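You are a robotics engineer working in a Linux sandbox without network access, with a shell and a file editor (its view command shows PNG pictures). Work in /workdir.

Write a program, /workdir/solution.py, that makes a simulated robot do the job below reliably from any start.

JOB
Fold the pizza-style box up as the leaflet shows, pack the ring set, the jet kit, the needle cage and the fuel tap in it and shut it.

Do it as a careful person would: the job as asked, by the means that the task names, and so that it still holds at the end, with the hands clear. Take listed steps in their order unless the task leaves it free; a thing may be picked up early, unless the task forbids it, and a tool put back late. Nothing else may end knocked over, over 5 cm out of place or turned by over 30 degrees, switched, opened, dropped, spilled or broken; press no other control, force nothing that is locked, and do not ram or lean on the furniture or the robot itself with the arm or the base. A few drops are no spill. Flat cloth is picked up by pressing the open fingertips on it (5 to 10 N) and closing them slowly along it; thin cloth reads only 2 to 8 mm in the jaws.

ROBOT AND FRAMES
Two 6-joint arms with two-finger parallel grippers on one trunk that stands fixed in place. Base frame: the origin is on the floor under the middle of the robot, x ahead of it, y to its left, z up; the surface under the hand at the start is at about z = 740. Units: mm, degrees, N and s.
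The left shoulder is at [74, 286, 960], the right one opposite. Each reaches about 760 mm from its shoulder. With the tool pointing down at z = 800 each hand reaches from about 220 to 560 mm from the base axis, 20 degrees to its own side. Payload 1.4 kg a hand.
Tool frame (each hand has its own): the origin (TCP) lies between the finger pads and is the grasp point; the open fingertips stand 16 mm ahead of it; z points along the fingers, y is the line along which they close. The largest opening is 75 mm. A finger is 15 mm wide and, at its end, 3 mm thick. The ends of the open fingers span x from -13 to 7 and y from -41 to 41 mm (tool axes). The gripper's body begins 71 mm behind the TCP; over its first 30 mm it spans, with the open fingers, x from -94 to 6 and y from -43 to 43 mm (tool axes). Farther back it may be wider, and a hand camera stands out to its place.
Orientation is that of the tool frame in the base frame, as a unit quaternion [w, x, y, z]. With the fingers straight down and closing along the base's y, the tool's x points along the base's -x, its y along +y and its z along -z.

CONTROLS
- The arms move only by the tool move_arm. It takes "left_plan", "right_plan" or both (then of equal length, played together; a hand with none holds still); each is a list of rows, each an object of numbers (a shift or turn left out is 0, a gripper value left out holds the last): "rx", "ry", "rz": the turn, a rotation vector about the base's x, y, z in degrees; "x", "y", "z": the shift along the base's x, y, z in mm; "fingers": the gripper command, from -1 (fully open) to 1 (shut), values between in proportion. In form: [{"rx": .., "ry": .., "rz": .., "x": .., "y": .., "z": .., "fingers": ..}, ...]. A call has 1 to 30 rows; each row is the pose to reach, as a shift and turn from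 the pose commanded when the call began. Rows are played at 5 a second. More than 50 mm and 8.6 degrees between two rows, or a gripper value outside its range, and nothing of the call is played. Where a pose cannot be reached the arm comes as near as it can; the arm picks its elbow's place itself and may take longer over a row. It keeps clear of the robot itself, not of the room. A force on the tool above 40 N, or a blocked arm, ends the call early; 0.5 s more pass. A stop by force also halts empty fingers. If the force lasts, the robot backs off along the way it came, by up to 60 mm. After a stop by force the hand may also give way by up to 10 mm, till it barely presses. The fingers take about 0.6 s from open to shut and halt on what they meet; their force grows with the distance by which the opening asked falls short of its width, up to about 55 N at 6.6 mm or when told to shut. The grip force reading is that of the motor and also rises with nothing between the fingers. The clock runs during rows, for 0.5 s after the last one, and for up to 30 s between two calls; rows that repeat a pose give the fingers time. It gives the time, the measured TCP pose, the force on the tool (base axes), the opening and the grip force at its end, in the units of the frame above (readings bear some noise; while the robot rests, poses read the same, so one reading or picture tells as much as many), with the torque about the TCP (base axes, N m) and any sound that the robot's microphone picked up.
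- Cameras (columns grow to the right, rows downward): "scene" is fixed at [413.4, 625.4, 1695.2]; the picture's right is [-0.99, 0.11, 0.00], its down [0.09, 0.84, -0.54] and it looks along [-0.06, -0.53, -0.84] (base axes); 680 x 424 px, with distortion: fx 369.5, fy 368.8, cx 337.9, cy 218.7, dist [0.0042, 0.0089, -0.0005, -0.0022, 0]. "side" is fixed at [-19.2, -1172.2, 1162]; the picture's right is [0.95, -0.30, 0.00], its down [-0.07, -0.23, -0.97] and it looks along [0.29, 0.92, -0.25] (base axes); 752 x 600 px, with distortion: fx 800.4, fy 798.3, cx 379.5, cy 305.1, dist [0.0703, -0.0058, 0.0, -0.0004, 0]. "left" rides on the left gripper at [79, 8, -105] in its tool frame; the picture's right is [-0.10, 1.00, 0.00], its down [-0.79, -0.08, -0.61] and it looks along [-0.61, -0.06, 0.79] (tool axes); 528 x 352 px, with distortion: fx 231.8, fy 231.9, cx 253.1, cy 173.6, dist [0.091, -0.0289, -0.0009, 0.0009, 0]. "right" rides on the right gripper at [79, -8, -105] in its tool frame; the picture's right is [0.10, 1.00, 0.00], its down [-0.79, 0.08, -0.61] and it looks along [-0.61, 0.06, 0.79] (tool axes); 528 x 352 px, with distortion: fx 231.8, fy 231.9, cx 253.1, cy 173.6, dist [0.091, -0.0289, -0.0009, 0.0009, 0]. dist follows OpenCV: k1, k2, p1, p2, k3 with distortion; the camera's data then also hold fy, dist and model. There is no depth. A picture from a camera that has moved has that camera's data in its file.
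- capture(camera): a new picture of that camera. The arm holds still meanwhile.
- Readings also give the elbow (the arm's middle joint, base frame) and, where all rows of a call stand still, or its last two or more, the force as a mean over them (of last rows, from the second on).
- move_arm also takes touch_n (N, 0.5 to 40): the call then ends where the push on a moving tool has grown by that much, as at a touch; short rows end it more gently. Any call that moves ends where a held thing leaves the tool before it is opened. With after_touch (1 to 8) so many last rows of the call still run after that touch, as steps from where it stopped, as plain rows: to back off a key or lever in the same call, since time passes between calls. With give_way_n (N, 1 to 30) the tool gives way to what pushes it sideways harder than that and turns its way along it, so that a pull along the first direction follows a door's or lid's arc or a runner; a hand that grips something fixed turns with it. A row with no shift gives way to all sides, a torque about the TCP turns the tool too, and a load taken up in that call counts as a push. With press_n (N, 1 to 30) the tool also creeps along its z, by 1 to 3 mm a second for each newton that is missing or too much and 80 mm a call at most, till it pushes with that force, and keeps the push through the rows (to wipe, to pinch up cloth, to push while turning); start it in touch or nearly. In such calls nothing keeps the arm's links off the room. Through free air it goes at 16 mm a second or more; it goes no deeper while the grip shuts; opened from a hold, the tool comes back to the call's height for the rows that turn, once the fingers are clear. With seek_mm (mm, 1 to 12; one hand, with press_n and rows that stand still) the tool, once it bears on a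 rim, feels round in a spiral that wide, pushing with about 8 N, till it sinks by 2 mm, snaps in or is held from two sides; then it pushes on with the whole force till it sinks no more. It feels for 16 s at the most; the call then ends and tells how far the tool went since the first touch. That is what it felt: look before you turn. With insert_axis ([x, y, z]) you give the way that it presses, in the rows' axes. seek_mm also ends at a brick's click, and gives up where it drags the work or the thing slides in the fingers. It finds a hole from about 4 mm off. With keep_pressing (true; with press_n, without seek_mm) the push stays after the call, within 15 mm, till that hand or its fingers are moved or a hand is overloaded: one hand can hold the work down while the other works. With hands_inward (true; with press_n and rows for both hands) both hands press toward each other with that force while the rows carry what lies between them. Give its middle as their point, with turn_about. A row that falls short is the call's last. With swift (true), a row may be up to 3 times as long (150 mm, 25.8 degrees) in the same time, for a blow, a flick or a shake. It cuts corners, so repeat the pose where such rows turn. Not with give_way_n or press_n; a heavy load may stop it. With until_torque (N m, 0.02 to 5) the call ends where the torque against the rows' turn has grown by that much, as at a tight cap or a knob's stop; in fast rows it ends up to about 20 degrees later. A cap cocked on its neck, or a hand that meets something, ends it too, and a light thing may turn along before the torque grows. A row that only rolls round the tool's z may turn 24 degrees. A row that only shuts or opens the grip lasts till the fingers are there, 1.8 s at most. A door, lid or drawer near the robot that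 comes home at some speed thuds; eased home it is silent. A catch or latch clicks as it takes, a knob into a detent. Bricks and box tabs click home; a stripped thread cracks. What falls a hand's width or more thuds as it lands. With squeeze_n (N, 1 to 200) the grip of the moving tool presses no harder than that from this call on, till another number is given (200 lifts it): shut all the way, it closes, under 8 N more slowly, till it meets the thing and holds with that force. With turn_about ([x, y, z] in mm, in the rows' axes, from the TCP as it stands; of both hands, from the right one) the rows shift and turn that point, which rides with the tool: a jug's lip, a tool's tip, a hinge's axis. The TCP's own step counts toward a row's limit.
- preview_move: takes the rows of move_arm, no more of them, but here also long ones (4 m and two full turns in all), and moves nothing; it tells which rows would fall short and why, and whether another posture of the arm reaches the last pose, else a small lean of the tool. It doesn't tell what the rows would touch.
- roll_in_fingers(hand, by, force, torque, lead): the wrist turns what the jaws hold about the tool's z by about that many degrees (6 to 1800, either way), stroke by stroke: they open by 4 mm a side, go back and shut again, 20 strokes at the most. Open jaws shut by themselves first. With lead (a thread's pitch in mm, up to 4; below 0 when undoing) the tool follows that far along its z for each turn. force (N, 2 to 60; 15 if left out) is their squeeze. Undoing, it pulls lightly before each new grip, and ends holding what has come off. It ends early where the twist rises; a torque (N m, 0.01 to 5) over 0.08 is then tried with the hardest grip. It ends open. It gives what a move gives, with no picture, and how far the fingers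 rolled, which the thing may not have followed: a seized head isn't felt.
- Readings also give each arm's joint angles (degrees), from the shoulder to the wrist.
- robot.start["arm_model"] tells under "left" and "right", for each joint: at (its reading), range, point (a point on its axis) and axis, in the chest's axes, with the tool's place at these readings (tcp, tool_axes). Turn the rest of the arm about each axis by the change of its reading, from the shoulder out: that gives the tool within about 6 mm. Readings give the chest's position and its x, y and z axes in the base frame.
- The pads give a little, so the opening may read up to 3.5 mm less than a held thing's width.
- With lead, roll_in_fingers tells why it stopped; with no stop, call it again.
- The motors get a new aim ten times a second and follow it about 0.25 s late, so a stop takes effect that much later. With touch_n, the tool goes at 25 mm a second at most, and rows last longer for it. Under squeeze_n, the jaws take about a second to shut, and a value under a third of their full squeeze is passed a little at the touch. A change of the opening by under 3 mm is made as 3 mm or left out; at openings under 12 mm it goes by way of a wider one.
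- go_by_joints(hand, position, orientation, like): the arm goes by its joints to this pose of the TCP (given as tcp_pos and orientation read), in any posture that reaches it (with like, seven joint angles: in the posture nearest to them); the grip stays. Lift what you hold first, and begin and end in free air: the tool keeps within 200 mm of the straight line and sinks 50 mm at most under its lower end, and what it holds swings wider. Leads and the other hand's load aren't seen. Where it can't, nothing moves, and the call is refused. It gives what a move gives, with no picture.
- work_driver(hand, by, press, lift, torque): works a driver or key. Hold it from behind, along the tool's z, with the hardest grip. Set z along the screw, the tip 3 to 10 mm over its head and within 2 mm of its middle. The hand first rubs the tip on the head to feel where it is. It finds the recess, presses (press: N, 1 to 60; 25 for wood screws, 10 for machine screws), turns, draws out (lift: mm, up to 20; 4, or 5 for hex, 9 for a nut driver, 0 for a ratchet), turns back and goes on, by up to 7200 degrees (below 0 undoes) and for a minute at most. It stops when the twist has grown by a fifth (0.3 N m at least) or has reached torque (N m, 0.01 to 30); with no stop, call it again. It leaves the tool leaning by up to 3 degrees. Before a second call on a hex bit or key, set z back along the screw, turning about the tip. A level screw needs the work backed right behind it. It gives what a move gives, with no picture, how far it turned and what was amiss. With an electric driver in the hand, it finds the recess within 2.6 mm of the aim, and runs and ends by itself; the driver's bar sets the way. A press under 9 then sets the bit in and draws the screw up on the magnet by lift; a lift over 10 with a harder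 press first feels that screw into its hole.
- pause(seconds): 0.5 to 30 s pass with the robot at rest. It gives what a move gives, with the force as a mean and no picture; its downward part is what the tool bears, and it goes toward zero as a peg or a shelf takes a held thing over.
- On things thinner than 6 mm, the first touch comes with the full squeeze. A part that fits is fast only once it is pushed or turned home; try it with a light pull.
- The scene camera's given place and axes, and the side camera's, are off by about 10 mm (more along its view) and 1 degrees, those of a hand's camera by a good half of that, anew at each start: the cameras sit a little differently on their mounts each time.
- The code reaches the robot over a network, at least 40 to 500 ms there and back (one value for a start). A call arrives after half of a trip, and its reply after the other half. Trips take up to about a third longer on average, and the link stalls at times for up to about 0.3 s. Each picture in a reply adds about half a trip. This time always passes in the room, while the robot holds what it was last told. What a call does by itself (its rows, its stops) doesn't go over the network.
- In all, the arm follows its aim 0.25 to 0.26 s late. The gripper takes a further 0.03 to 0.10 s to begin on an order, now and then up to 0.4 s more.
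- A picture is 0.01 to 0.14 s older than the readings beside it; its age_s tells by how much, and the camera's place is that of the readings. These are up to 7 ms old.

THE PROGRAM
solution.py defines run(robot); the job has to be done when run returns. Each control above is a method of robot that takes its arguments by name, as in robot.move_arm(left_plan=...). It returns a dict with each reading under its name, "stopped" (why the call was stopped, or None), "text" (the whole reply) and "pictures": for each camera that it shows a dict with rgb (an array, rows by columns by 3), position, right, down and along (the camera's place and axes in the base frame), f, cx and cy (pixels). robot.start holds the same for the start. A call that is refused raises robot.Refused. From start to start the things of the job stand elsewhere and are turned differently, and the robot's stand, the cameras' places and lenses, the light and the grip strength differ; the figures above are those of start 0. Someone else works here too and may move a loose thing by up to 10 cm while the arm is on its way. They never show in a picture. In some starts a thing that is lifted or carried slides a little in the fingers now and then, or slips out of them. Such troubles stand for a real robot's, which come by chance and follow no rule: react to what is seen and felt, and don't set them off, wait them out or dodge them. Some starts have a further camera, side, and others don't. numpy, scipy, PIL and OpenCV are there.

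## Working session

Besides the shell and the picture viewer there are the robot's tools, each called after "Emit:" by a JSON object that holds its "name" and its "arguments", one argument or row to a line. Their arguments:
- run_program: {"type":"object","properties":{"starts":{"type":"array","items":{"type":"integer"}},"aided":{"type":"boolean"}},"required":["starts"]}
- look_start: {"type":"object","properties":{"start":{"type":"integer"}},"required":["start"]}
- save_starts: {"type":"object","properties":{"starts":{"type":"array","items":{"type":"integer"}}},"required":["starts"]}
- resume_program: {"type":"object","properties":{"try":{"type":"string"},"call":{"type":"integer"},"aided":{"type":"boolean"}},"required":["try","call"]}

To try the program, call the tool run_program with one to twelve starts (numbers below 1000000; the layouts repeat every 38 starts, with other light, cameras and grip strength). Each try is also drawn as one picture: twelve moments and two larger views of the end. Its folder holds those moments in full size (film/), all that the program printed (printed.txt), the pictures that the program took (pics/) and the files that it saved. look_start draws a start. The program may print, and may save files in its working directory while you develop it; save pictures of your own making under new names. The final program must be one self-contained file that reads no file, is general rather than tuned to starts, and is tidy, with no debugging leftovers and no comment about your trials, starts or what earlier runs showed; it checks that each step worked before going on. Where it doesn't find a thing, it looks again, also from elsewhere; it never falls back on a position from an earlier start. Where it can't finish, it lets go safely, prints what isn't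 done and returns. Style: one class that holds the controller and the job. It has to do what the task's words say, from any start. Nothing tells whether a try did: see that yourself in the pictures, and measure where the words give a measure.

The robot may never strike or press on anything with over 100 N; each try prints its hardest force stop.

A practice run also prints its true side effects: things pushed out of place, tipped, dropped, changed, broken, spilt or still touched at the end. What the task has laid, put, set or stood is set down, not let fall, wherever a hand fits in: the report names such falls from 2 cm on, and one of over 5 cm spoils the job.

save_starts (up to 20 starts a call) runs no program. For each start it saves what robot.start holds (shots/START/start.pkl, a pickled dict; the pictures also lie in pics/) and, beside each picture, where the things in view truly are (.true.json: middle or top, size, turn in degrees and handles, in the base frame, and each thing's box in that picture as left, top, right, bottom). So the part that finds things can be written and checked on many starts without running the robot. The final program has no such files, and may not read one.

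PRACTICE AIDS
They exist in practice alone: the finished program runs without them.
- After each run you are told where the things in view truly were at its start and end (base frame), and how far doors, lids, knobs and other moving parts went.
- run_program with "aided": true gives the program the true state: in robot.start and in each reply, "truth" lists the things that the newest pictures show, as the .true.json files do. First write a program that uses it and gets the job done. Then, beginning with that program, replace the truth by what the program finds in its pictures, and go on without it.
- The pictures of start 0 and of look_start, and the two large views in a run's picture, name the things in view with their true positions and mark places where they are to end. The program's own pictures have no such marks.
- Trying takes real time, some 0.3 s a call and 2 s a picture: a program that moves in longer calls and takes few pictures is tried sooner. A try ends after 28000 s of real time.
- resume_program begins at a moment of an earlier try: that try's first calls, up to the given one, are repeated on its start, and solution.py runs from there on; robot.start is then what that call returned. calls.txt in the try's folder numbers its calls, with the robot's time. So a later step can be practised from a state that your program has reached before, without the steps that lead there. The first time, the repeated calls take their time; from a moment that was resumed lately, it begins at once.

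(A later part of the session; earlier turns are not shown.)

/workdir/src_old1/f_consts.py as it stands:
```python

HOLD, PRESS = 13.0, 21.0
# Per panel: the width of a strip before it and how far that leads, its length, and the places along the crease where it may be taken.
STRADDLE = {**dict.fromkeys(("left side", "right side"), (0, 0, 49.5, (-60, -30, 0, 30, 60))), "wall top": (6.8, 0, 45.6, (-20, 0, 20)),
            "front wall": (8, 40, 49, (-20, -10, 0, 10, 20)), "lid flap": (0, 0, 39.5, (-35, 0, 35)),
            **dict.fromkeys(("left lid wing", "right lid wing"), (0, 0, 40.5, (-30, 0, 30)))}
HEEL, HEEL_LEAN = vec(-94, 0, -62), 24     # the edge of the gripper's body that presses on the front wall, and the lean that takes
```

```bash
cd /workdir; for s in 0 1 2 3 4 5 8 12 20 30; do echo "== $s"; grep -E "MARK|END" runs/065_start$s/log.txt | cut -c1-160; done; wc -l src/*
```

```text
== 0
MARK survey call 6 5s 13:15:03 [382. 156. 14.]
MARK clear_way call 48 87s 13:17:24 [382. 156. 14.]
MARK fold_sides call 104 237s 13:21:51 [401. -36. 13.] LS=76 RS=76
MARK turn_front_ears call 134 308s 13:24:18 [366. -52. 11.] LS=76 RS=77 LFE=74 RFE=73
MARK fold_front call 230 494s 13:31:39 [388. -36. 10.] LS=92 RS=89 LFE=90 RFE=90 FW=89 WT=90 IW=89
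MARK turn_back_ears call 273 576s 13:34:53 [379. 89. -7.] LS=89 RS=89 LFE=90 RFE=90 LBE=89 RBE=87 FW=89 WT=90 IW=90
MARK fold_wings call 322 705s 13:39:05 [363. 79. 1.] LS=89 RS=89 LFE=90 RFE=90 LBE=89 RBE=86 FW=89 WT=89 IW=90 LW=92 RW=89 FL=80
MARK lift_lid call 347 754s 13:40:50 [386. 9. -9.] LS=89 RS=89 LFE=90 RFE=90 LBE=88 RBE=87 FW=89 WT=89 IW=90 BW=90 LID=3 LW=92 RW=88 FL=65
MARK pack_parts call 391 837s 13:44:08 [386. 9. -9.] LS=89 RS=89 LFE=90 RFE=90 LBE=89 RBE=87 FW=89 WT=89 IW=90 BW=33 LID=2 LW=92 RW=88 FL=65
MARK shut call 411 868s 13:45:23 [385. 15. -10.] LS=90 RS=90 LFE=90 RFE=90 LBE=89 RBE=89 FW=89 WT=89 IW=90 BW=87 LID=91 LW=91 RW=88 FL=89
MARK retire call 413 873s 13:45:29 [385. 15. -10.] LS=90 RS=90 LFE=90 RFE=90 LBE=89 RBE=89 FW=89 WT=89 IW=90 BW=87 LID=91 LW=91 RW=88 FL=89
END ok
== 1
MARK survey call 6 6s 13:15:46 [498. 191. 9.]
MARK clear_way call 26 49s 13:16:51 [498. 191. 9.]
MARK fold_sides call 94 240s 13:22:05 [368. -80. 5.] LS=73 RS=76
MARK turn_front_ears call 123 313s 13:24:23 [391. -76. 6.] LS=74 RS=76 LFE=74 RFE=74
MARK fold_front call 216 526s 13:31:58 [419. -70. 6.] LS=91 RS=89 LFE=90 RFE=90 FW=89 WT=89 IW=90
MARK turn_back_ears call 291 690s 13:38:24 [384. 90. -7.] LS=89 RS=89 LFE=90 RFE=90 LBE=92 RBE=88 FW=89 WT=87 IW=92
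MARK fold_wings call 345 846s 13:43:07 [367. 80. -1.] LS=89 RS=89 LFE=90 RFE=90 LBE=92 RBE=88 FW=89 WT=87 IW=92 LW=87 RW=92 FL=81
MARK lift_lid call 370 898s 13:44:51 [391. 7. -7.] LS=89 RS=89 LFE=90 RFE=90 LBE=91 RBE=87 FW=89 WT=87 IW=92 BW=90 LID=3 LW=87 RW=92 FL=64
MARK pack_parts call 414 988s 13:47:13 [391. 8. -7.] LS=89 RS=89 LFE=90 RFE=90 LBE=91 RBE=88 FW=89 WT=87 IW=92 BW=32 LID=3 LW=87 RW=92 FL=64
MARK shut call 434 1024s 13:48:19 [389. 8. -8.] LS=89 RS=90 LFE=90 RFE=90 LBE=94 RBE=94 FW=89 WT=86 IW=93 BW=87 LID=90 LW=88 RW=91 FL=89
MARK retire call 436 1029s 13:48:25 [389. 8. -8.] LS=89 RS=90 LFE=90 RFE=90 LBE=89 RBE=89 FW=89 WT=86 IW=93 BW=87 LID=90 LW=88 RW=91 FL=89
END ok
== 2
MARK survey call 6 7s 13:15:50 [451. 95. -21.]
MARK clear_way call 27 52s 13:17:02 [451. 95. -21.]
MARK fold_sides call 112 277s 13:23:21 [339. -74. 0.] LS=73 RS=75
MARK turn_front_ears call 142 350s 13:25:28 [388. -76. 7.] LS=74 RS=75 LFE=74 RFE=74
MARK fold_front call 192 458s 13:29:03 [409. -69. 8.] LS=92 RS=89 LFE=90 RFE=90 FW=89 WT=90 IW=89
MARK turn_back_ears call 235 550s 13:32:14 [385. 92. -4.] LS=89 RS=89 LFE=90 RFE=90 LBE=90 RBE=86 FW=89 WT=90 IW=90
MARK fold_wings call 285 697s 13:36:42 [376. 83. 3.] LS=89 RS=89 LFE=90 RFE=90 LBE=89 RBE=86 FW=89 WT=89 IW=90 LW=88 RW=92 FL=80
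MARK lift_lid call 310 748s 13:38:19 [394. 12. -7.] LS=89 RS=89 LFE=90 RFE=90 LBE=89 RBE=86 FW=89 WT=89 IW=90 LW=88 RW=92 FL=64
MARK pack_parts call 364 855s 13:42:17 [394. 12. -7.] LS=89 RS=89 LFE=90 RFE=90 LBE=90 RBE=86 FW=89 WT=89 IW=90 BW=33 LW=88 RW=92 FL=65
MARK shut call 384 890s 13:43:32 [393. 14. -8.] LS=89 RS=90 LFE=90 RFE=90 LBE=90 RBE=90 FW=89 WT=89 IW=90 BW=87 LID=91 LW=88 RW=91 FL=88
MARK retire call 386 895s 13:43:37 [393. 14. -8.] LS=89 RS=90 LFE=90 RFE=90 LBE=89 RBE=89 FW=89 WT=89 IW=90 BW=87 LID=91 LW=88 RW=91 FL=88
END ok
== 3
MARK survey call 6 6s 13:16:29 [387. 59. 18.]
MARK clear_way call 36 68s 13:18:01 [387. 59. 18.]
END FAIL move the box
== 4
MARK survey call 6 6s 13:15:04 [392. 143. 14.]
MARK clear_way call 36 73s 13:17:01 [392. 143. 14.]
MARK fold_sides call 95 238s 13:21:50 [353. -56. 9.] LS=74 RS=76
MARK turn_front_ears call 125 316s 13:24:31 [361. -57. 10.] LS=75 RS=76 LFE=74 RFE=74
MARK fold_front call 220 544s 13:33:27 [379. -36. 9.] LS=92 RS=89 LFE=90 RFE=90 FW=90 WT=90 IW=89
MARK turn_back_ears call 263 640s 13:36:55 [384. 88. -6.] LS=89 RS=89 LFE=90 RFE=90 LBE=90 RBE=89 FW=89 WT=90 IW=90
MARK fold_wings call 331 833s 13:43:06 [380. 80. -3.] LS=89 RS=89 LFE=90 RFE=90 LBE=89 RBE=88 FW=89 WT=89 IW=90 LW=89 RW=89 FL=80
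MARK lift_lid call 357 889s 13:45:02 [372. 13. -7.] LS=89 RS=89 LFE=90 RFE=90 LBE=89 RBE=88 FW=89 WT=89 IW=90 BW=90 LID=3 LW=89 RW=89 FL=65
MARK pack_parts call 401 985s 13:47:43 [372. 13. -7.] LS=89 RS=89 LFE=90 RFE=90 LBE=90 RBE=89 FW=89 WT=89 IW=90 BW=33 LID=3 LW=89 RW=89 FL=65
MARK shut call 421 1022s 13:48:57 [371. 16. -7.] LS=90 RS=89 LFE=90 RFE=90 LBE=89 RBE=89 FW=89 WT=89 IW=90 BW=87 LID=91 LW=89 RW=89 FL=88
MARK retire call 423 1027s 13:49:03 [371. 16. -7.] LS=90 RS=90 LFE=90 RFE=90 LBE=89 RBE=89 FW=89 WT=89 IW=90 BW=87 LID=91 LW=89 RW=89 FL=88
END ok
== 5
MARK survey call 6 6s 13:15:03 [305. 200. -12.]
MARK clear_way call 46 83s 13:17:16 [305. 200. -12.]
MARK fold_sides call 117 257s 13:22:45 [383. -48. 8.] LS=74 RS=75
MARK turn_front_ears call 144 321s 13:24:54 [364. -58. 11.] LS=74 RS=76 LFE=74 RFE=74
MARK fold_front call 209 459s 13:30:07 [394. -54. 10.] LS=91 RS=89 LFE=90 RFE=90 FW=89 WT=90 IW=89
MARK turn_back_ears call 252 543s 13:33:19 [378. 87. -6.] LS=89 RS=89 LFE=90 RFE=90 LBE=88 RBE=88 FW=89 WT=90 IW=89
MARK fold_wings call 319 719s 13:39:01 [384. 79. -3.] LS=89 RS=89 LFE=90 RFE=90 LBE=88 RBE=88 FW=89 WT=90 IW=89 LW=87 RW=90 FL=80
MARK lift_lid call 345 769s 13:40:44 [379. 15. -7.] LS=89 RS=89 LFE=90 RFE=90 LBE=88 RBE=88 FW=89 WT=90 IW=89 BW=90 LID=3 LW=87 RW=90 FL=70
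MARK pack_parts call 399 865s 13:43:31 [379. 15. -7.] LS=89 RS=89 LFE=90 RFE=90 LBE=90 RBE=88 FW=89 WT=90 IW=89 BW=32 LID=2 LW=87 RW=90 FL=70
MARK shut call 419 897s 13:44:46 [376. 15. -7.] LS=90 RS=89 LFE=90 RFE=90 LBE=94 RBE=89 FW=89 WT=90 IW=89 BW=87 LID=91 LW=88 RW=90 FL=88
MARK retire call 421 902s 13:44:53 [376. 15. -7.] LS=90 RS=90 LFE=90 RFE=90 LBE=89 RBE=89 FW=89 WT=90 IW=89 BW=87 LID=91 LW=88 RW=90 FL=88
END ok
== 8
MARK survey call 6 5s 13:15:48 [395. 116. -2.]
MARK clear_way call 46 90s 13:18:04 [395. 116. -2.]
MARK fold_sides call 136 321s 13:24:25 [364. -54. 9.] LS=72 RS=76
MARK turn_front_ears call 158 382s 13:26:11 [364. -54. 9.] LS=73 RS=76 LFE=74 RFE=74
MARK fold_front call 255 573s 13:33:31 [391. -40. 10.] LS=92 RS=89 LFE=90 RFE=90 FW=89 WT=90 IW=89
MARK turn_back_ears call 298 659s 13:36:36 [381. 90. -5.] LS=89 RS=89 LFE=90 RFE=90 LBE=91 RBE=88 FW=89 WT=89 IW=90
MARK fold_wings call 352 804s 13:40:56 [359. 77. 0.] LS=89 RS=89 LFE=90 RFE=90 LBE=91 RBE=88 FW=89 WT=89 IW=90 LW=92 RW=88 FL=80
MARK lift_lid call 377 853s 13:42:35 [384. -3. -8.] LS=89 RS=89 LFE=90 RFE=90 LBE=90 RBE=88 FW=89 WT=89 IW=90 LID=26 LW=92 RW=88 FL=70
MARK pack_parts call 421 937s 13:44:57 [384. -3. -8.] LS=89 RS=89 LFE=90 RFE=90 LBE=91 RBE=88 FW=89 WT=89 IW=90 BW=14 LID=26 LW=92 RW=88 FL=70
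MARK shut call 441 970s 13:46:07 [370. -109. -7.] LS=89 RS=89 LFE=90 RFE=90 LBE=91 RBE=89 FW=89 WT=87 IW=92 BW=40 LID=35 LW=89 RW=86 FL=74
MARK retire call 443 974s 13:46:12 [370. -109. -7.] LS=89 RS=89 LFE=90 RFE=90 LBE=91 RBE=88 FW=89 WT=87 IW=92 BW=27 LID=29 LW=89 RW=86 FL=74
END ok
== 12
MARK survey call 6 6s 13:16:25 [408. 90. -20.]
MARK clear_way call 46 97s 13:18:43 [408. 90. -20.]
END FAIL fold the right side
== 20
MARK survey call 9 12s 13:16:05 [479. 153. 15.]
END FAIL pick up the fuel tap
== 30
MARK survey call 6 5s 13:14:57 [430. 302. -38.]
END FAIL pick up the fuel tap
   225 src/a_model.py
   215 src/b_vision.py
   276 src/c_control.py
   181 src/d_look.py
   317 src/e_fold.py
    17 src/f_consts.py
   103 src/g_front.py
    96 src/h_lid.py
   152 src/i_parts.py
    44 src/j_job.py
   166 src/old_e_fold.txt
    34 src/old_iron.txt
  1826 total
```

```bash
cd /workdir; cat src/f_consts.py src/a_model.py src/c_control.py
```

```text
HOLD, PRESS = 13.0, 21.0
# Per panel: the width of a strip before it, its length, and the places along the crease where it may be taken.
STRADDLE = {**dict.fromkeys(("left side", "right side"), (0, 49.5, (-60, -30, 0, 30, 60))), "wall top": (6.8, 45.6, (-20, 0, 20)),
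            "lid flap": (0, 39.5, (-35, 0, 35)), **dict.fromkeys(("left lid wing", "right lid wing"), (0, 40.5, (-30, 0, 30)))}
HEEL, HEEL_LEAN = vec(-94, 0, -62), 24     # the edge of the gripper's body that presses on the front wall, and the lean that takes

SURE = 0.68                                 # the fit from which a part counts as found
# Where the left and the right hand look at the table from: place and roll.
STANCES = (((250, 210, 1000, 0), (250, -260, 1000, 0)), ((400, 120, 950, -30), (420, -230, 930, 20)), ((330, 330, 960, 20), (330, -380, 940, -15)))
# Ways to lift a flat panel: the inner fingertip's distance from the crease, the tool's tilt, its push inward, and where the load lies.
STYLES = ((14, -3, 4, (0.18, 0.3)), (52, -2.4, 0, (0.18, 0.3)), (52, -2.4, 4, (0.2, 0.3, 0.4)))
PAD = vec(-3, 0, 7)                         # the middle of what the fingers hold a part with
# Where the box is best worked on, near to and far from the robot.
STATIONS = {"front": ((365, -55, 10), (445, -145, -6)), "back": ((380, 85, -6), (445, 140, 1)), "lid": ((380, 10, -8), (445, 0, -8))}
SIDES = ("left side", "right side")
FRONT = ("front wall", "wall top", "inner wall", "left front ear", "right front ear")
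"""Folds a pizza-style box from its flat blank, packs four small parts in it and shuts it.

Lengths are in mm, angles in degrees, forces in N. The box frame has its origin on the table under
the middle of the box's floor, X to the box's right, Y toward its lid and Z up.
"""
import re
from functools import partial
from itertools import product

import cv2
import numpy as np
from scipy.spatial.distance import cdist
from scipy.spatial.transform import Rotation


def vec(*values):
    return np.array(values, float)


def unit(v):
    return v / np.linalg.norm(v, axis=-1, keepdims=True)


def sin(a):
    return np.sin(np.radians(a))


def cos(a):
    return np.cos(np.radians(a))


def atan(y, x):
    return np.degrees(np.arctan2(y, x))


def rx(a):
    return np.array([[1, 0, 0], [0, cos(a), -sin(a)], [0, sin(a), cos(a)]])


def ry(a):
    return np.array([[cos(a), 0, sin(a)], [0, 1, 0], [-sin(a), 0, cos(a)]])


def rz(a):
    return np.array([[cos(a), -sin(a), 0], [sin(a), cos(a), 0], [0, 0, 1]])


def turn(v):
    """The matrix of a rotation vector."""
    return Rotation.from_rotvec(v, degrees=True).as_matrix()


def turn_of(R):
    return Rotation.from_matrix(R).as_rotvec(degrees=True)


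# ---------------------------------------------------------------- the robot

TABLE = 740.0
UP = vec(0, 0, 1)
DOWN = np.diag([-1.0, 1.0, -1.0])
HANDS = ("left", "right")
SIDE = {"left": 1, "right": -1}
OTHER = {"left": "right", "right": "left"}
UPPER_ARM, FOREARM, FOREARM_BEND, WRIST, TOOL = 264.0, 252.3, 13.77, 73.7, vec(44.4, 0, 166.6)
LIMITS = np.array([[-148, 173], [-88, 118], [2, 175], [-88, 88], [2, 178], [-118, 118]], float)
FRICTION = vec(0.38, 0.45, 0.85, 0.9, 0.77, 0.76)   # how far each joint trails its command, unloaded
SAG = vec(0, -0.12, -0.18, -0.12, 0, 0)
SLACK = vec(0.165, 0.08, 0, 0, 0, 0)                # how far each link trails its joint's reading
STIFFNESS = vec(62, 62, 62, 10, 10, 6)              # N m / rad
BODY = np.array([[(-75, -420, 780), (160, 420, 853)], [(-20, 240, 853), (140, 360, 1000)], [(-20, -360, 853), (140, -240, 1000)]], float)
OPEN, TIP = 75.0, 16.3

# A finger in slices: tool z, least tool x, thickness. Its face at tool x = 6 is flat.
FINGER = np.array([(16.3, -4.6, 3), (10, -11, 4), (-4, -22, 6), (-20, -34, 11.5), (-40, -58, 20), (-62, -94, 24)])
HOUSING = np.array([[(-94, -45, -101), (6, 45, -71)], [(62, -30, -135), (102, 30, -95)], [(-76, -32, -175), (-12, 32, -101)],
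                    [(6, -15, -135), (62, 15, -105)]], float)
BALLS = np.array([(0, 0, 0, 12), (-15, 30, -45, 30), (-15, -30, -45, 30), (-62, 0, -80, 48), (-20, 0, -85, 45),
                  (85, 0, -112, 30), (35, 0, -125, 20), (-44, 0, -130, 38), (-44, 0, -167, 42)], float)


def forward(hand, q):
    """The tool's place and axes, and each joint's place and axis."""
    s = SIDE[hand]
    foot, R = vec(60, 300 * s, 960), rz(-s * q[0])
    shoulder, level = foot + 20 * R[:, 0], R[:, 1]
    elbow = shoulder + UPPER_ARM * (R @ ry(q[1]))[:, 2]
    wrist = elbow + FOREARM * (R @ ry(q[1] + q[2] - FOREARM_BEND))[:, 2]
    R = R @ ry(q[1] + q[2] + q[3])
    knuckle, across = wrist + WRIST * R[:, 2], -s * R[:, 0]
    R = R @ rx(s * (90 - q[4])) @ rz(-s * q[5])
    return (knuckle + R @ TOOL, R, np.array([foot, shoulder, elbow, wrist, knuckle, knuckle]),
            np.array([-s * UP, level, level, level, across, -s * R[:, 2]]))


def inverse(hand, p, R):
    """The joint angles for a tool pose, and the room that they leave to the joints' ends."""
    s = SIDE[hand]
    d = p - R @ TOOL - vec(60, 300 * s, 960)
    yaw = atan(d[1], d[0])
    M = rz(-yaw) @ R
    swing, pitch = -atan(M[1, 2], np.hypot(M[0, 2], M[2, 2])), atan(M[0, 2], M[2, 2]) % 360
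    M = (ry(pitch) @ rx(swing)).T @ M
    a, b = np.hypot(d[0], d[1]) - 20 - WRIST * sin(pitch), d[2] - WRIST * cos(pitch)
    bend = np.degrees(np.arccos(np.clip((a * a + b * b - UPPER_ARM ** 2 - FOREARM ** 2) / (2 * UPPER_ARM * FOREARM), -1, 1)))
    q2, q3 = atan(a, b) - atan(FOREARM * sin(bend), UPPER_ARM + FOREARM * cos(bend)), bend + FOREARM_BEND
    q = vec(-s * yaw, q2, q3, pitch - q2 - q3, 90 - s * swing, -s * atan(M[1, 0], M[0, 0]))
    stretch = (bend - 20) / 2 - max(0, np.hypot(a, b) - UPPER_ARM - FOREARM)
    return q, min((q - LIMITS[:, 0]).min(), (LIMITS[:, 1] - q).min(), stretch)


def hand_points(width):
    """Points on the hand's surface in the tool frame; the first eight are the fingertips' corners."""
    pts = [(x, s * (width / 2 + t), z) for z, least, thick in FINGER for s in (-1, 1)
           for x, t in ((6, 0), (6, thick), (least, 0), (least, min(thick, 8)))]
    return np.array(pts + [corner for block in HOUSING for corner in product(*block.T)])


def fingertip(R, way, width=0.0, finger=0, deep=False):
    """The corner of the fingertips (of finger -1 or 1; if deep, of their last 20 mm) that lies farthest along a way."""
    corners = hand_points(width)[{-1: slice(0, 4), 0: slice(0, 24 if deep else 8), 1: slice(4, 8)}[finger]]
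    reach = corners @ R.T @ way
    weight = np.exp(2 * (reach - reach.max()))
    return weight @ corners / weight.sum()


def balls(hand, q):
    """Centres and radii of balls that cover the hand and the forearm."""
    p, R, joints, _ = forward(hand, q)
    return np.vstack([BALLS[:, :3] @ R.T + p, np.linspace(joints[3], joints[2], 6)]), np.r_[BALLS[:, 3], [40] * 6]


def gap_between(a, b):
    return (np.linalg.norm(a[0][:, None] - b[0], axis=2) - a[1][:, None] - b[1]).min()


def box_distance(points, low, high):
    """Signed distance of points from an upright block."""
    d = np.maximum(low - points, points - high)
    return np.linalg.norm(np.maximum(d, 0), axis=-1) + np.minimum(d.max(-1), 0)


def body_gap(hand, q, width):
    """The room between a hand and the robot's trunk and shoulders."""
    (p, R, _, _), (centres, radii) = forward(hand, q), balls(hand, q)
    points, sizes = np.vstack([hand_points(width)[:48] @ R.T + p, centres]), np.r_[[18] * 48, radii + 3]
    return (box_distance(points[:, None], BODY[:, 0], BODY[:, 1]).min(1) - sizes).min()


def hand_distance(points, width):
    """About how far points in the tool frame lie from the hand's surface."""
    x, y, z = points[:, 0], abs(points[:, 1]) - width / 2, points[:, 2]
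    least, thick = (np.interp(-z, -FINGER[:, 0], FINGER[:, i]) for i in (1, 2))
    thick = thick - np.maximum(thick - 8, 0) * np.clip((6 - x) / (6 - least), 0, 1)
    fingers = np.max([x - 6, (least - x) * 0.7, -y, y - thick, z - TIP, -71 - z], 0)
    return np.minimum(fingers, box_distance(points[:, None], HOUSING[:, 0], HOUSING[:, 1]).min(1))


# ---------------------------------------------------------------- the blank

def mirrored(outline):
    return [(-x, y) for x, y in outline[::-1]]


def symmetric(half):
    return half + mirrored(half)


CARD = 3.0
WALL = [(86.5, -88.3), (136, -88.3), (136, 88.3), (86.5, 88.3)]
FRONT_EAR = [(89.3, -88.3), (89.3, -146.7), (123, -146.7), (133.5, -128), (133.5, -88.3)]
BACK_EAR = [(89.3, 88.3), (133.5, 88.3), (133.5, 124), (123, 143), (89.3, 143)]
WING = [(82, 144), (91, 146.7), (100, 153), (110, 166), (122.5, 188), (122.5, 288.5), (82, 305)]
SLOT = [(29, -86.8), (66, -86.8), (66, -82.6), (29, -82.6)]
SLOTS = SLOT, mirrored(SLOT)
# name: the panel that it hangs on, the middle and the axis of its crease, its outline when flat
PANELS = {
    "floor": (None, (0, 0), (1, 0), symmetric([(86.5, -91.6), (86.5, 91.6)])),
    "left side": ("floor", (-86.5, 0), (0, 1), mirrored(WALL)),
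    "right side": ("floor", (86.5, 0), (0, -1), WALL),
    "left front ear": ("left side", (-111.4, -88.3), (-1, 0), mirrored(FRONT_EAR)),
    "right front ear": ("right side", (111.4, -88.3), (-1, 0), FRONT_EAR),
    "left back ear": ("left side", (-111.4, 88.3), (1, 0), mirrored(BACK_EAR)),
    "right back ear": ("right side", (111.4, 88.3), (1, 0), BACK_EAR),
    "front wall": ("floor", (0, -91.6), (-1, 0), symmetric([(88, -140.6), (88, -91.6)])),
    "wall top": ("front wall", (0, -140.6), (-1, 0), symmetric([(84, -147.4), (84, -140.6)])),
    "inner wall": ("wall top", (0, -147.4), (-1, 0),
                   symmetric([(30.5, -193), (32, -195.8), (63, -195.8), (64.5, -193), (81, -193), (84, -147.4)])),
    "back wall": ("floor", (0, 91.6), (1, 0), symmetric([(88, 91.6), (88, 140.5)])),
    "lid": ("back wall", (0, 140.5), (1, 0), symmetric([(82, 140.5), (82, 313)])),
    "left lid wing": ("lid", (-82, 238), (0, 1), mirrored(WING)),
    "right lid wing": ("lid", (82, 238), (0, -1), WING),
    "lid flap": ("lid", (0, 313), (1, 0), symmetric([(78, 313), (66, 352.5)])),
}
NAMES = list(PANELS)
CREASES = NAMES[1:]
OUTLINES = [np.array(panel[3], float) for panel in PANELS.values()]
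LOW = np.array([(*outline.min(0), 0) for outline in OUTLINES])
HIGH = np.array([(*outline.max(0), CARD) for outline in OUTLINES])


def frames(angles):
    """Each panel's axes and shift in the box frame, for these angles of the creases."""
    axes, shifts = [np.eye(3)], [np.zeros(3)]
    for name, R in zip(CREASES, turn([vec(*PANELS[name][2], 0) * angles.get(name, 0) for name in CREASES])):
        c, i = vec(*PANELS[name][1], CARD / 2), NAMES.index(PANELS[name][0])
        axes.append(axes[i] @ R)
        shifts.append(shifts[i] + axes[i] @ (c - R @ c))
    return np.array(axes), np.array(shifts)


def crease(name, angles):
    """A crease's middle, its axis, the way that its panel lies when flat and the way that it rises."""
    parent, middle, axis, _ = PANELS[name]
    R, shift = (part[NAMES.index(parent)] for part in frames(angles))
    along, up = R @ vec(*axis, 0), R[:, 2]
    return R @ vec(*middle, CARD / 2) + shift, along, np.cross(up, along), up


def lineage(name):
    return [name] + lineage(PANELS[name][0]) if name in CREASES else []


CARRIED_BY = np.array([[c in lineage(name) for c in CREASES] for name in NAMES])


# ---------------------------------------------------------------- the controller and the job

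# What is estimated: the box's pose, each arm's joint and place errors, and the creases' angles.
BOX, PLACE = np.arange(6), np.array([0, 1, 5])
ERRORS = {"left": np.arange(6, 15), "right": np.arange(15, 24)}
ANGLE = {name: 24 + i for i, name in enumerate(CREASES)}
DOUBT = np.r_[30, 30, 0.3, 0.05, 0.05, 8, np.tile([1.2, 1.5, 1.5, 2.5, 2.5, 2.5, 2, 2, 2], 2), np.full(len(CREASES), 0.2)]


class Unfinished(Exception):
    """A step of the job could not be done."""


class BoxPacker:
    def __init__(self, robot):
        self.robot, self.reply = robot, robot.start
        self.state, self.cov = np.zeros(len(DOUBT)), np.diag(DOUBT ** 2)
        self.state[:3] = 400, 100, TABLE
        self.mount = {h: (CAMERA_AXES[h], vec(79, 8 * SIDE[h], -105)) for h in HANDS}
        self.sent = {h: self.reading(h) for h in HANDS}     # the pose last commanded
        self.aim = {h: self.joints(h) for h in HANDS}       # the joint readings last aimed at
        self.way = {h: np.zeros(6) for h in HANDS}          # the way each joint last went
        self.load = {h: np.zeros(6) for h in HANDS}         # the push last asked for, and its place in the tool frame
        self.adrift = dict.fromkeys(HANDS, 0.0)             # the variance that a stop has left in the commanded joints
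        self.holder = None                                  # the hand that holds the box still
        self.locked = False                                 # whether the front wall's tabs are home
        self.table = None                                   # the near edge and the right end of the table
        self.leaflet = np.zeros((0, 3))                     # points on the leaflet's face
        self.parts = {}                                     # where each part was last seen or set down
        self.blue = {}                                      # the table's hues in each camera

    # ------------------------------------------------------------ where things are

    def reading(self, hand):
        w, x, y, z = self.reply[hand + "_orientation"]
        return vec(*self.reply[hand + "_tcp_pos"]), Rotation.from_quat([x, y, z, w]).as_matrix()

    def joints(self, hand):
        return inverse(hand, *self.reading(hand))[0]

    def width(self, hand):
        return self.reply[hand + "_width"]

    def box(self):
        return self.state[:3].copy(), rz(self.state[5]) @ ry(self.state[4]) @ rx(self.state[3])

    def angles(self):
        return {name: self.state[i] for name, i in ANGLE.items()}

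    def arm(self, hand, q=None):
        """Like forward, but where the arm truly is when its joints read q."""
        error = self.state[ERRORS[hand]]
        p, R, places, axes = forward(hand, (self.joints(hand) - SLACK * self.way[hand] if q is None else q) + error[:6])
        return p + error[6:], R, places + error[6:], axes

    def pose(self, hand, q=None):
        """The tool's true pose in the box frame."""
        return self.in_box(*self.arm(hand, q)[:2])

    def in_box(self, p, R):
        """A pose of the base frame in the box frame."""
        origin, axes = self.box()
        return (p - origin) @ axes, axes.T @ R

    def solve(self, hand, p, R):
        """The joint readings for a true pose in the box frame, and their room."""
        (origin, axes), error = self.box(), self.state[ERRORS[hand]]
        q = inverse(hand, origin + axes @ p - error[6:], axes @ R)
        return q[0] - error[:6], q[1]

    def doubt(self, indices, spread):
        self.cov[indices, indices] += np.square(spread)

    def expect(self, name, angle, spread):
        """Forgets what was known about a crease's angle."""
        i = ANGLE[name]
        self.state[i], self.cov[i], self.cov[:, i] = angle, 0, 0
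        self.cov[i, i] = spread ** 2

    # ------------------------------------------------------------ moving

    def give(self, hand, q, load):
        """How far the joints yield to a push (box frame) at a place on the tool."""
        p, R, places, axes = forward(hand, q)
        return np.degrees(np.cross(axes, p + R @ load[3:] - places) @ (self.box()[1] @ load[:3]) / 1000 / STIFFNESS)

    def commands(self, hand, path, loads, rows):
        """The poses to command so that the soft joints, with their friction and the load, follow a path."""
        poses, last, way = [], self.joints(hand) - SLACK * self.way[hand], np.zeros(6)
        for i in range(rows):
            q, load = path[min(i, len(path) - 1)], loads[min(i, len(loads) - 1)]
            moves = abs(q - last) > 0.05
            way, last = np.where(moves, np.sign(q - last), way), np.where(moves, q, last)
            places, give = forward(hand, q)[2], self.give(hand, q, load)
            burden = 0.022 * np.linalg.norm((places[3] + places[4] - 2 * places[1])[:2]) / 2 - give[1]
            command = q + SAG + (FRICTION + SLACK + vec(0, 0.1, 0, 0, 0, 0) * abs(burden)) * way + give
            poses.append(forward(hand, np.clip(command, LIMITS[:, 0] + 0.5, LIMITS[:, 1] - 0.5))[:2])
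        self.aim[hand], self.load[hand], self.way[hand] = q, load, np.where(way != 0, way, self.way[hand])
        return poses

    def play(self, paths, widths={}, loads={}, rest=1, free=False, **options):
        """Plays paths of joint readings with their openings and loads; False if the robot cut them short."""
        rows, start = max(map(len, paths.values())) + rest, {h: self.joints(h) for h in paths}
        poses = {h: [self.sent[h]] + self.commands(h, path, np.atleast_2d(loads.get(h, self.load[h])), rows)
                 for h, path in paths.items()}
        steps = []
        for i in range(rows):
            moves = {h: (*P[i], P[i + 1][0] - P[i][0], turn_of(P[i + 1][1] @ P[i][1].T)) for h, P in poses.items()}
            n = 1 + int(max(max(np.linalg.norm(shift) / 49, np.linalg.norm(rot) / 8.5) for _, _, shift, rot in moves.values()))
            steps += [(i, {h: (p + shift * k / n, turn(rot * k / n) @ R) for h, (p, R, shift, rot) in moves.items()})
                      for k in range(1, n + 1)]
        whole = True
        while steps and whole:
            part, steps, plans = steps[:30], steps[30:], {}
            before = dict(self.sent)
            for h in paths:
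                (p0, R0), plans[h + "_plan"] = self.sent[h], []
                for i, step in part:
                    row = dict(zip(("x", "y", "z", "rx", "ry", "rz"), np.r_[step[h][0] - p0, turn_of(step[h][1] @ R0.T)].tolist()))
                    if widths.get(h) is not None:
                        row["fingers"] = float(np.clip(1 - 2 * np.take(widths[h], i, mode="clip") / OPEN, -1, 1))
                    plans[h + "_plan"].append(row)
                self.sent[h] = part[-1][1][h]
            self.reply = self.robot.move_arm(**plans, **options)
            short = re.search(r"out of reach.*?row (\d+).*?short by ([\d.]+)", self.reply["text"])
            whole = not (self.reply["stopped"] or short)
            if self.reply["stopped"]:
                self.resume(*HANDS)
            elif short:
                for h in paths:
                    (p, R), (p1, _) = ([before[h]] + [step[h] for _, step in part])[int(short[1]) - 1:][:2]
                    self.resume(h)
                    self.sent[h] = p + (p1 - p) * max(0, 1 - float(short[2]) / (np.linalg.norm(p1 - p) + 0.1)), R
        for h in paths:
            moved = np.minimum(abs(self.joints(h) - start[h]), 30)
            self.doubt(ERRORS[h][:6], np.sqrt(0.003 * moved + 0.0001 * moved ** 2) + np.minimum(moved, 0.3) * vec(2, 2, 2, 4, 4, 4) / 10)
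            if free and whole and rest and self.adrift[h] > 0.01:
                gain = self.adrift[h] / (self.adrift[h] + 0.05 + 0.1 * (moved.max() > 12))
                short = (self.aim[h] + SLACK * self.way[h] - self.joints(h)) * (moved > 0.1)
                self.sent[h] = forward(h, inverse(h, *self.sent[h])[0] - gain * short)[:2]
                self.adrift[h] *= 1 - gain
        return whole

    def follow(self, hand, poses, width=None, load=None, **options):
        """Moves one hand through poses in the box frame."""
        return self.play({hand: [self.nearest(hand, *pose) for pose in poses]}, {hand: width},
                         {} if load is None else {hand: load}, **options)

    def grip(self, hand, width, squeeze=200):
        """Moves the fingers alone and returns their opening."""
        self.reply = self.robot.move_arm(**{hand + "_plan": [{"fingers": 1 - 2 * width / OPEN}]}, squeeze_n=squeeze)
        if self.reply["stopped"]:
            self.resume(*HANDS)
        return self.width(hand)

    def resume(self, *hands):
        """Takes up the measured poses as the commanded ones, as the robot does after a stop."""
        for h in hands:
            self.sent[h], self.aim[h], self.adrift[h], self.load[h] = self.reading(h), self.joints(h), 4.0, np.zeros(6)

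    def steer(self, hand, poses, widths, loads, ends):
        """Like follow, but in parts that end at these rows; each part makes up for the lag that the last one left."""
        offset = np.zeros(3)
        for a, b in zip((0, *ends), (*ends, len(poses))):
            self.follow(hand, [(p + offset, R) for p, R in poses[a:b]], widths[a:b], loads[a:b])
            offset = np.clip(offset + 0.7 * (poses[b - 1][0] - self.pose(hand)[0]), -10, 10)

    def line(self, start, end, step=30):
        (p0, R0), (p, R) = start, end
        rot = turn_of(R @ R0.T)
        n = 1 + int(max(np.linalg.norm(p - p0), 5 * np.linalg.norm(rot)) / step)
        return [(p0 + (p - p0) * k / n, turn(rot * k / n) @ R0) for k in range(1, n + 1)]

    def go(self, hand, p, R, width=None, load=None, step=30, **options):
        return self.follow(hand, self.line(self.pose(hand, self.aim[hand]), (p, R), step), width, load, **options)

    def nearest(self, hand, p, R):
        """Joint readings that put the tool at p, leaning it outward from R as far as that needs."""
        q, room = self.solve(hand, p, R)
        if room > 0:
            return q
        level = self.box()[1].T @ forward(hand, q)[3][1]
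        tries = [self.solve(hand, p, turn(-level * lean) @ R) for lean in range(0, 61, 4)]
        return next((q for q, room in tries if room > 2), max(tries, key=lambda t: t[1])[0])

    # ------------------------------------------------------------ keeping clear

    def obstacles(self, angles={}, touched=()):
        """The raised panels, with these angles changed, and the parts: axes, shifts, bounds, rim points, and which may be touched."""
        blocks = []
        for i, (R, shift) in enumerate(zip(*frames({**self.angles(), **angles}))):
            rim = RIMS[i] @ R.T + shift
            if rim[:, 2].max() > 6:
                blocks.append((R, shift, LOW[i], HIGH[i], NAMES[i] in touched, rim))
        for name, place in self.parts.items():
            if name not in touched:
                (shift, R), corner = self.in_box(vec(*place[:2], TABLE), rz(place[2])), vec(*PARTS[name][0]) * (0.5, 0.5, 1)
                rim = np.array(list(product((-1, -0.5, 0, 0.5, 1), (-1, 0, 1), (1,)))) * corner @ R.T + shift
                blocks.append((R, shift, corner * (-1, -1, 0), corner, False, rim))
        *columns, rims = zip(*blocks, (np.eye(3), np.zeros(3), LOW[0] - 99 * UP, HIGH[0] - 99 * UP, False, -99 * UP[None]))
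        return (*map(np.array, columns), np.vstack(rims), np.repeat(columns[-1], [len(rim) for rim in rims]))

    def clearance(self, hand, q, width, obstacles):
        """The room round a hand to the table, the box and what stands near; the fingers' ends need less."""
        p, R = self.pose(hand, q)
        axes, shifts, low, high, touched, rims, rim_touched = obstacles
        own = hand_points(width)
        points, rims = own @ R.T + p, (rims - p) @ R
        room = (points[8:, 2] + np.interp(own[8:, 2], (-20, 10), (0, 12))).min()
        gaps = box_distance((points - shifts[:, None]) @ axes, low[:, None], high[:, None])
        for gap, z, touch in ((gaps, own[:, 2], touched[:, None]), (hand_distance(rims, width) - CARD / 2, rims[:, 2], rim_touched)):
            room = min(room, (gap + np.where(touch, np.interp(z, (-45, -15), (3, 25)), np.interp(z, (-30, 10), (-4, 0)))).min())
        centres, radii = balls(hand, q)
        return min(room, body_gap(hand, q, width), (cdist(self.leaflet, centres) - radii).min(initial=99) - 10)

    def rate(self, hand, poses, widths, obstacles, press=0):
        """How well a hand can take these poses: the least of its margins, counted up to what is ample, and its joints."""
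        path, worst = [], 12
        for pose in poses:
            q, room = self.solve(hand, *pose)
            path.append(q)
            worst = min(worst, room * 1.5 - 3)
            if worst <= 0:
                return worst, path
        for i, q in enumerate(path):
            width = np.take(widths, i, mode="clip")
            worst = worst > 0 and min(worst, self.clearance(hand, q, width, obstacles[min(i, len(obstacles) - 1)]))
            if press and worst > 0:
                worst = min(worst, body_gap(hand, q + self.give(hand, q, vec(0, 0, -press, 0, 0, TIP)), width))
        return worst, path

    def route(self, hand, goal, height):
        """Joint path up to a height, across and down to the goal."""
        ends = []
        for q in (self.aim[hand], goal):
            p, R = self.pose(hand, q)
            n = int(np.ceil(max(0, height - p[2]) / 35))
            ends.append([q] + [self.nearest(hand, p + UP * (height - p[2]) * k / n, R) for k in range(1, n + 1)])
        a, b = ends[0][-1], ends[1][-1]
        (p0, R0), (p1, R1) = forward(hand, a)[:2], forward(hand, b)[:2]
        n = 1 + int(max(np.linalg.norm(p1 - p0) / 42, np.linalg.norm(turn_of(R1 @ R0.T)) / 7.5, abs(b - a).max() / 8))
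        across = list(np.linspace(a, b, n + 1)[1:])
        return ends[0][1:] + across + ends[1][-2::-1], across[:-1]

    def park(self, hand):
        pose = self.in_box(vec(300, 400 * SIDE[hand], TABLE + 190), ry(-15) @ DOWN)
        self.travel(hand, self.nearest(hand, *pose), rest=0, alone=True)

    def make_room(self, hand, path):
        """Parks the other hand if it is near this hand's path."""
        other = OTHER[hand]
        if min(gap_between(balls(hand, q), balls(other, self.aim[other])) for q in path) < 45:
            self.let_go()
            self.park(other)

    def travel(self, hand, goal, width=None, rest=2, alone=False, later=()):
        """Brings a hand to these joint readings over everything in the way, first parking the other hand if it is near."""
        if self.holder == hand:
            self.holder = None
        opening = self.width(hand) if width is None else width
        near = np.linalg.norm(self.pose(hand, goal)[0] - self.pose(hand)[0]) < 80 and abs(goal - self.aim[hand]).max() < 30
        best, obstacles = None, self.obstacles()
        for height in (0,) * bool(near) + (85, 120, 170, 230, 290):
            path, across = self.route(hand, goal, height)
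            room = min([25] + [self.clearance(hand, q, max(opening, self.width(hand)), obstacles) for q in across])
            if best is None or room > best[0]:
                best = room, path
            if room > 10:
                break
        path = best[1]
        if not alone and self.holder is None:
            self.make_room(hand, [*path, *later])
        widths = None if width is None else [self.width(hand)] * min(2, len(path) - 1) + [width]
        return self.play({hand: path}, {hand: widths}, {hand: np.zeros(6)}, rest=rest, free=True)
```

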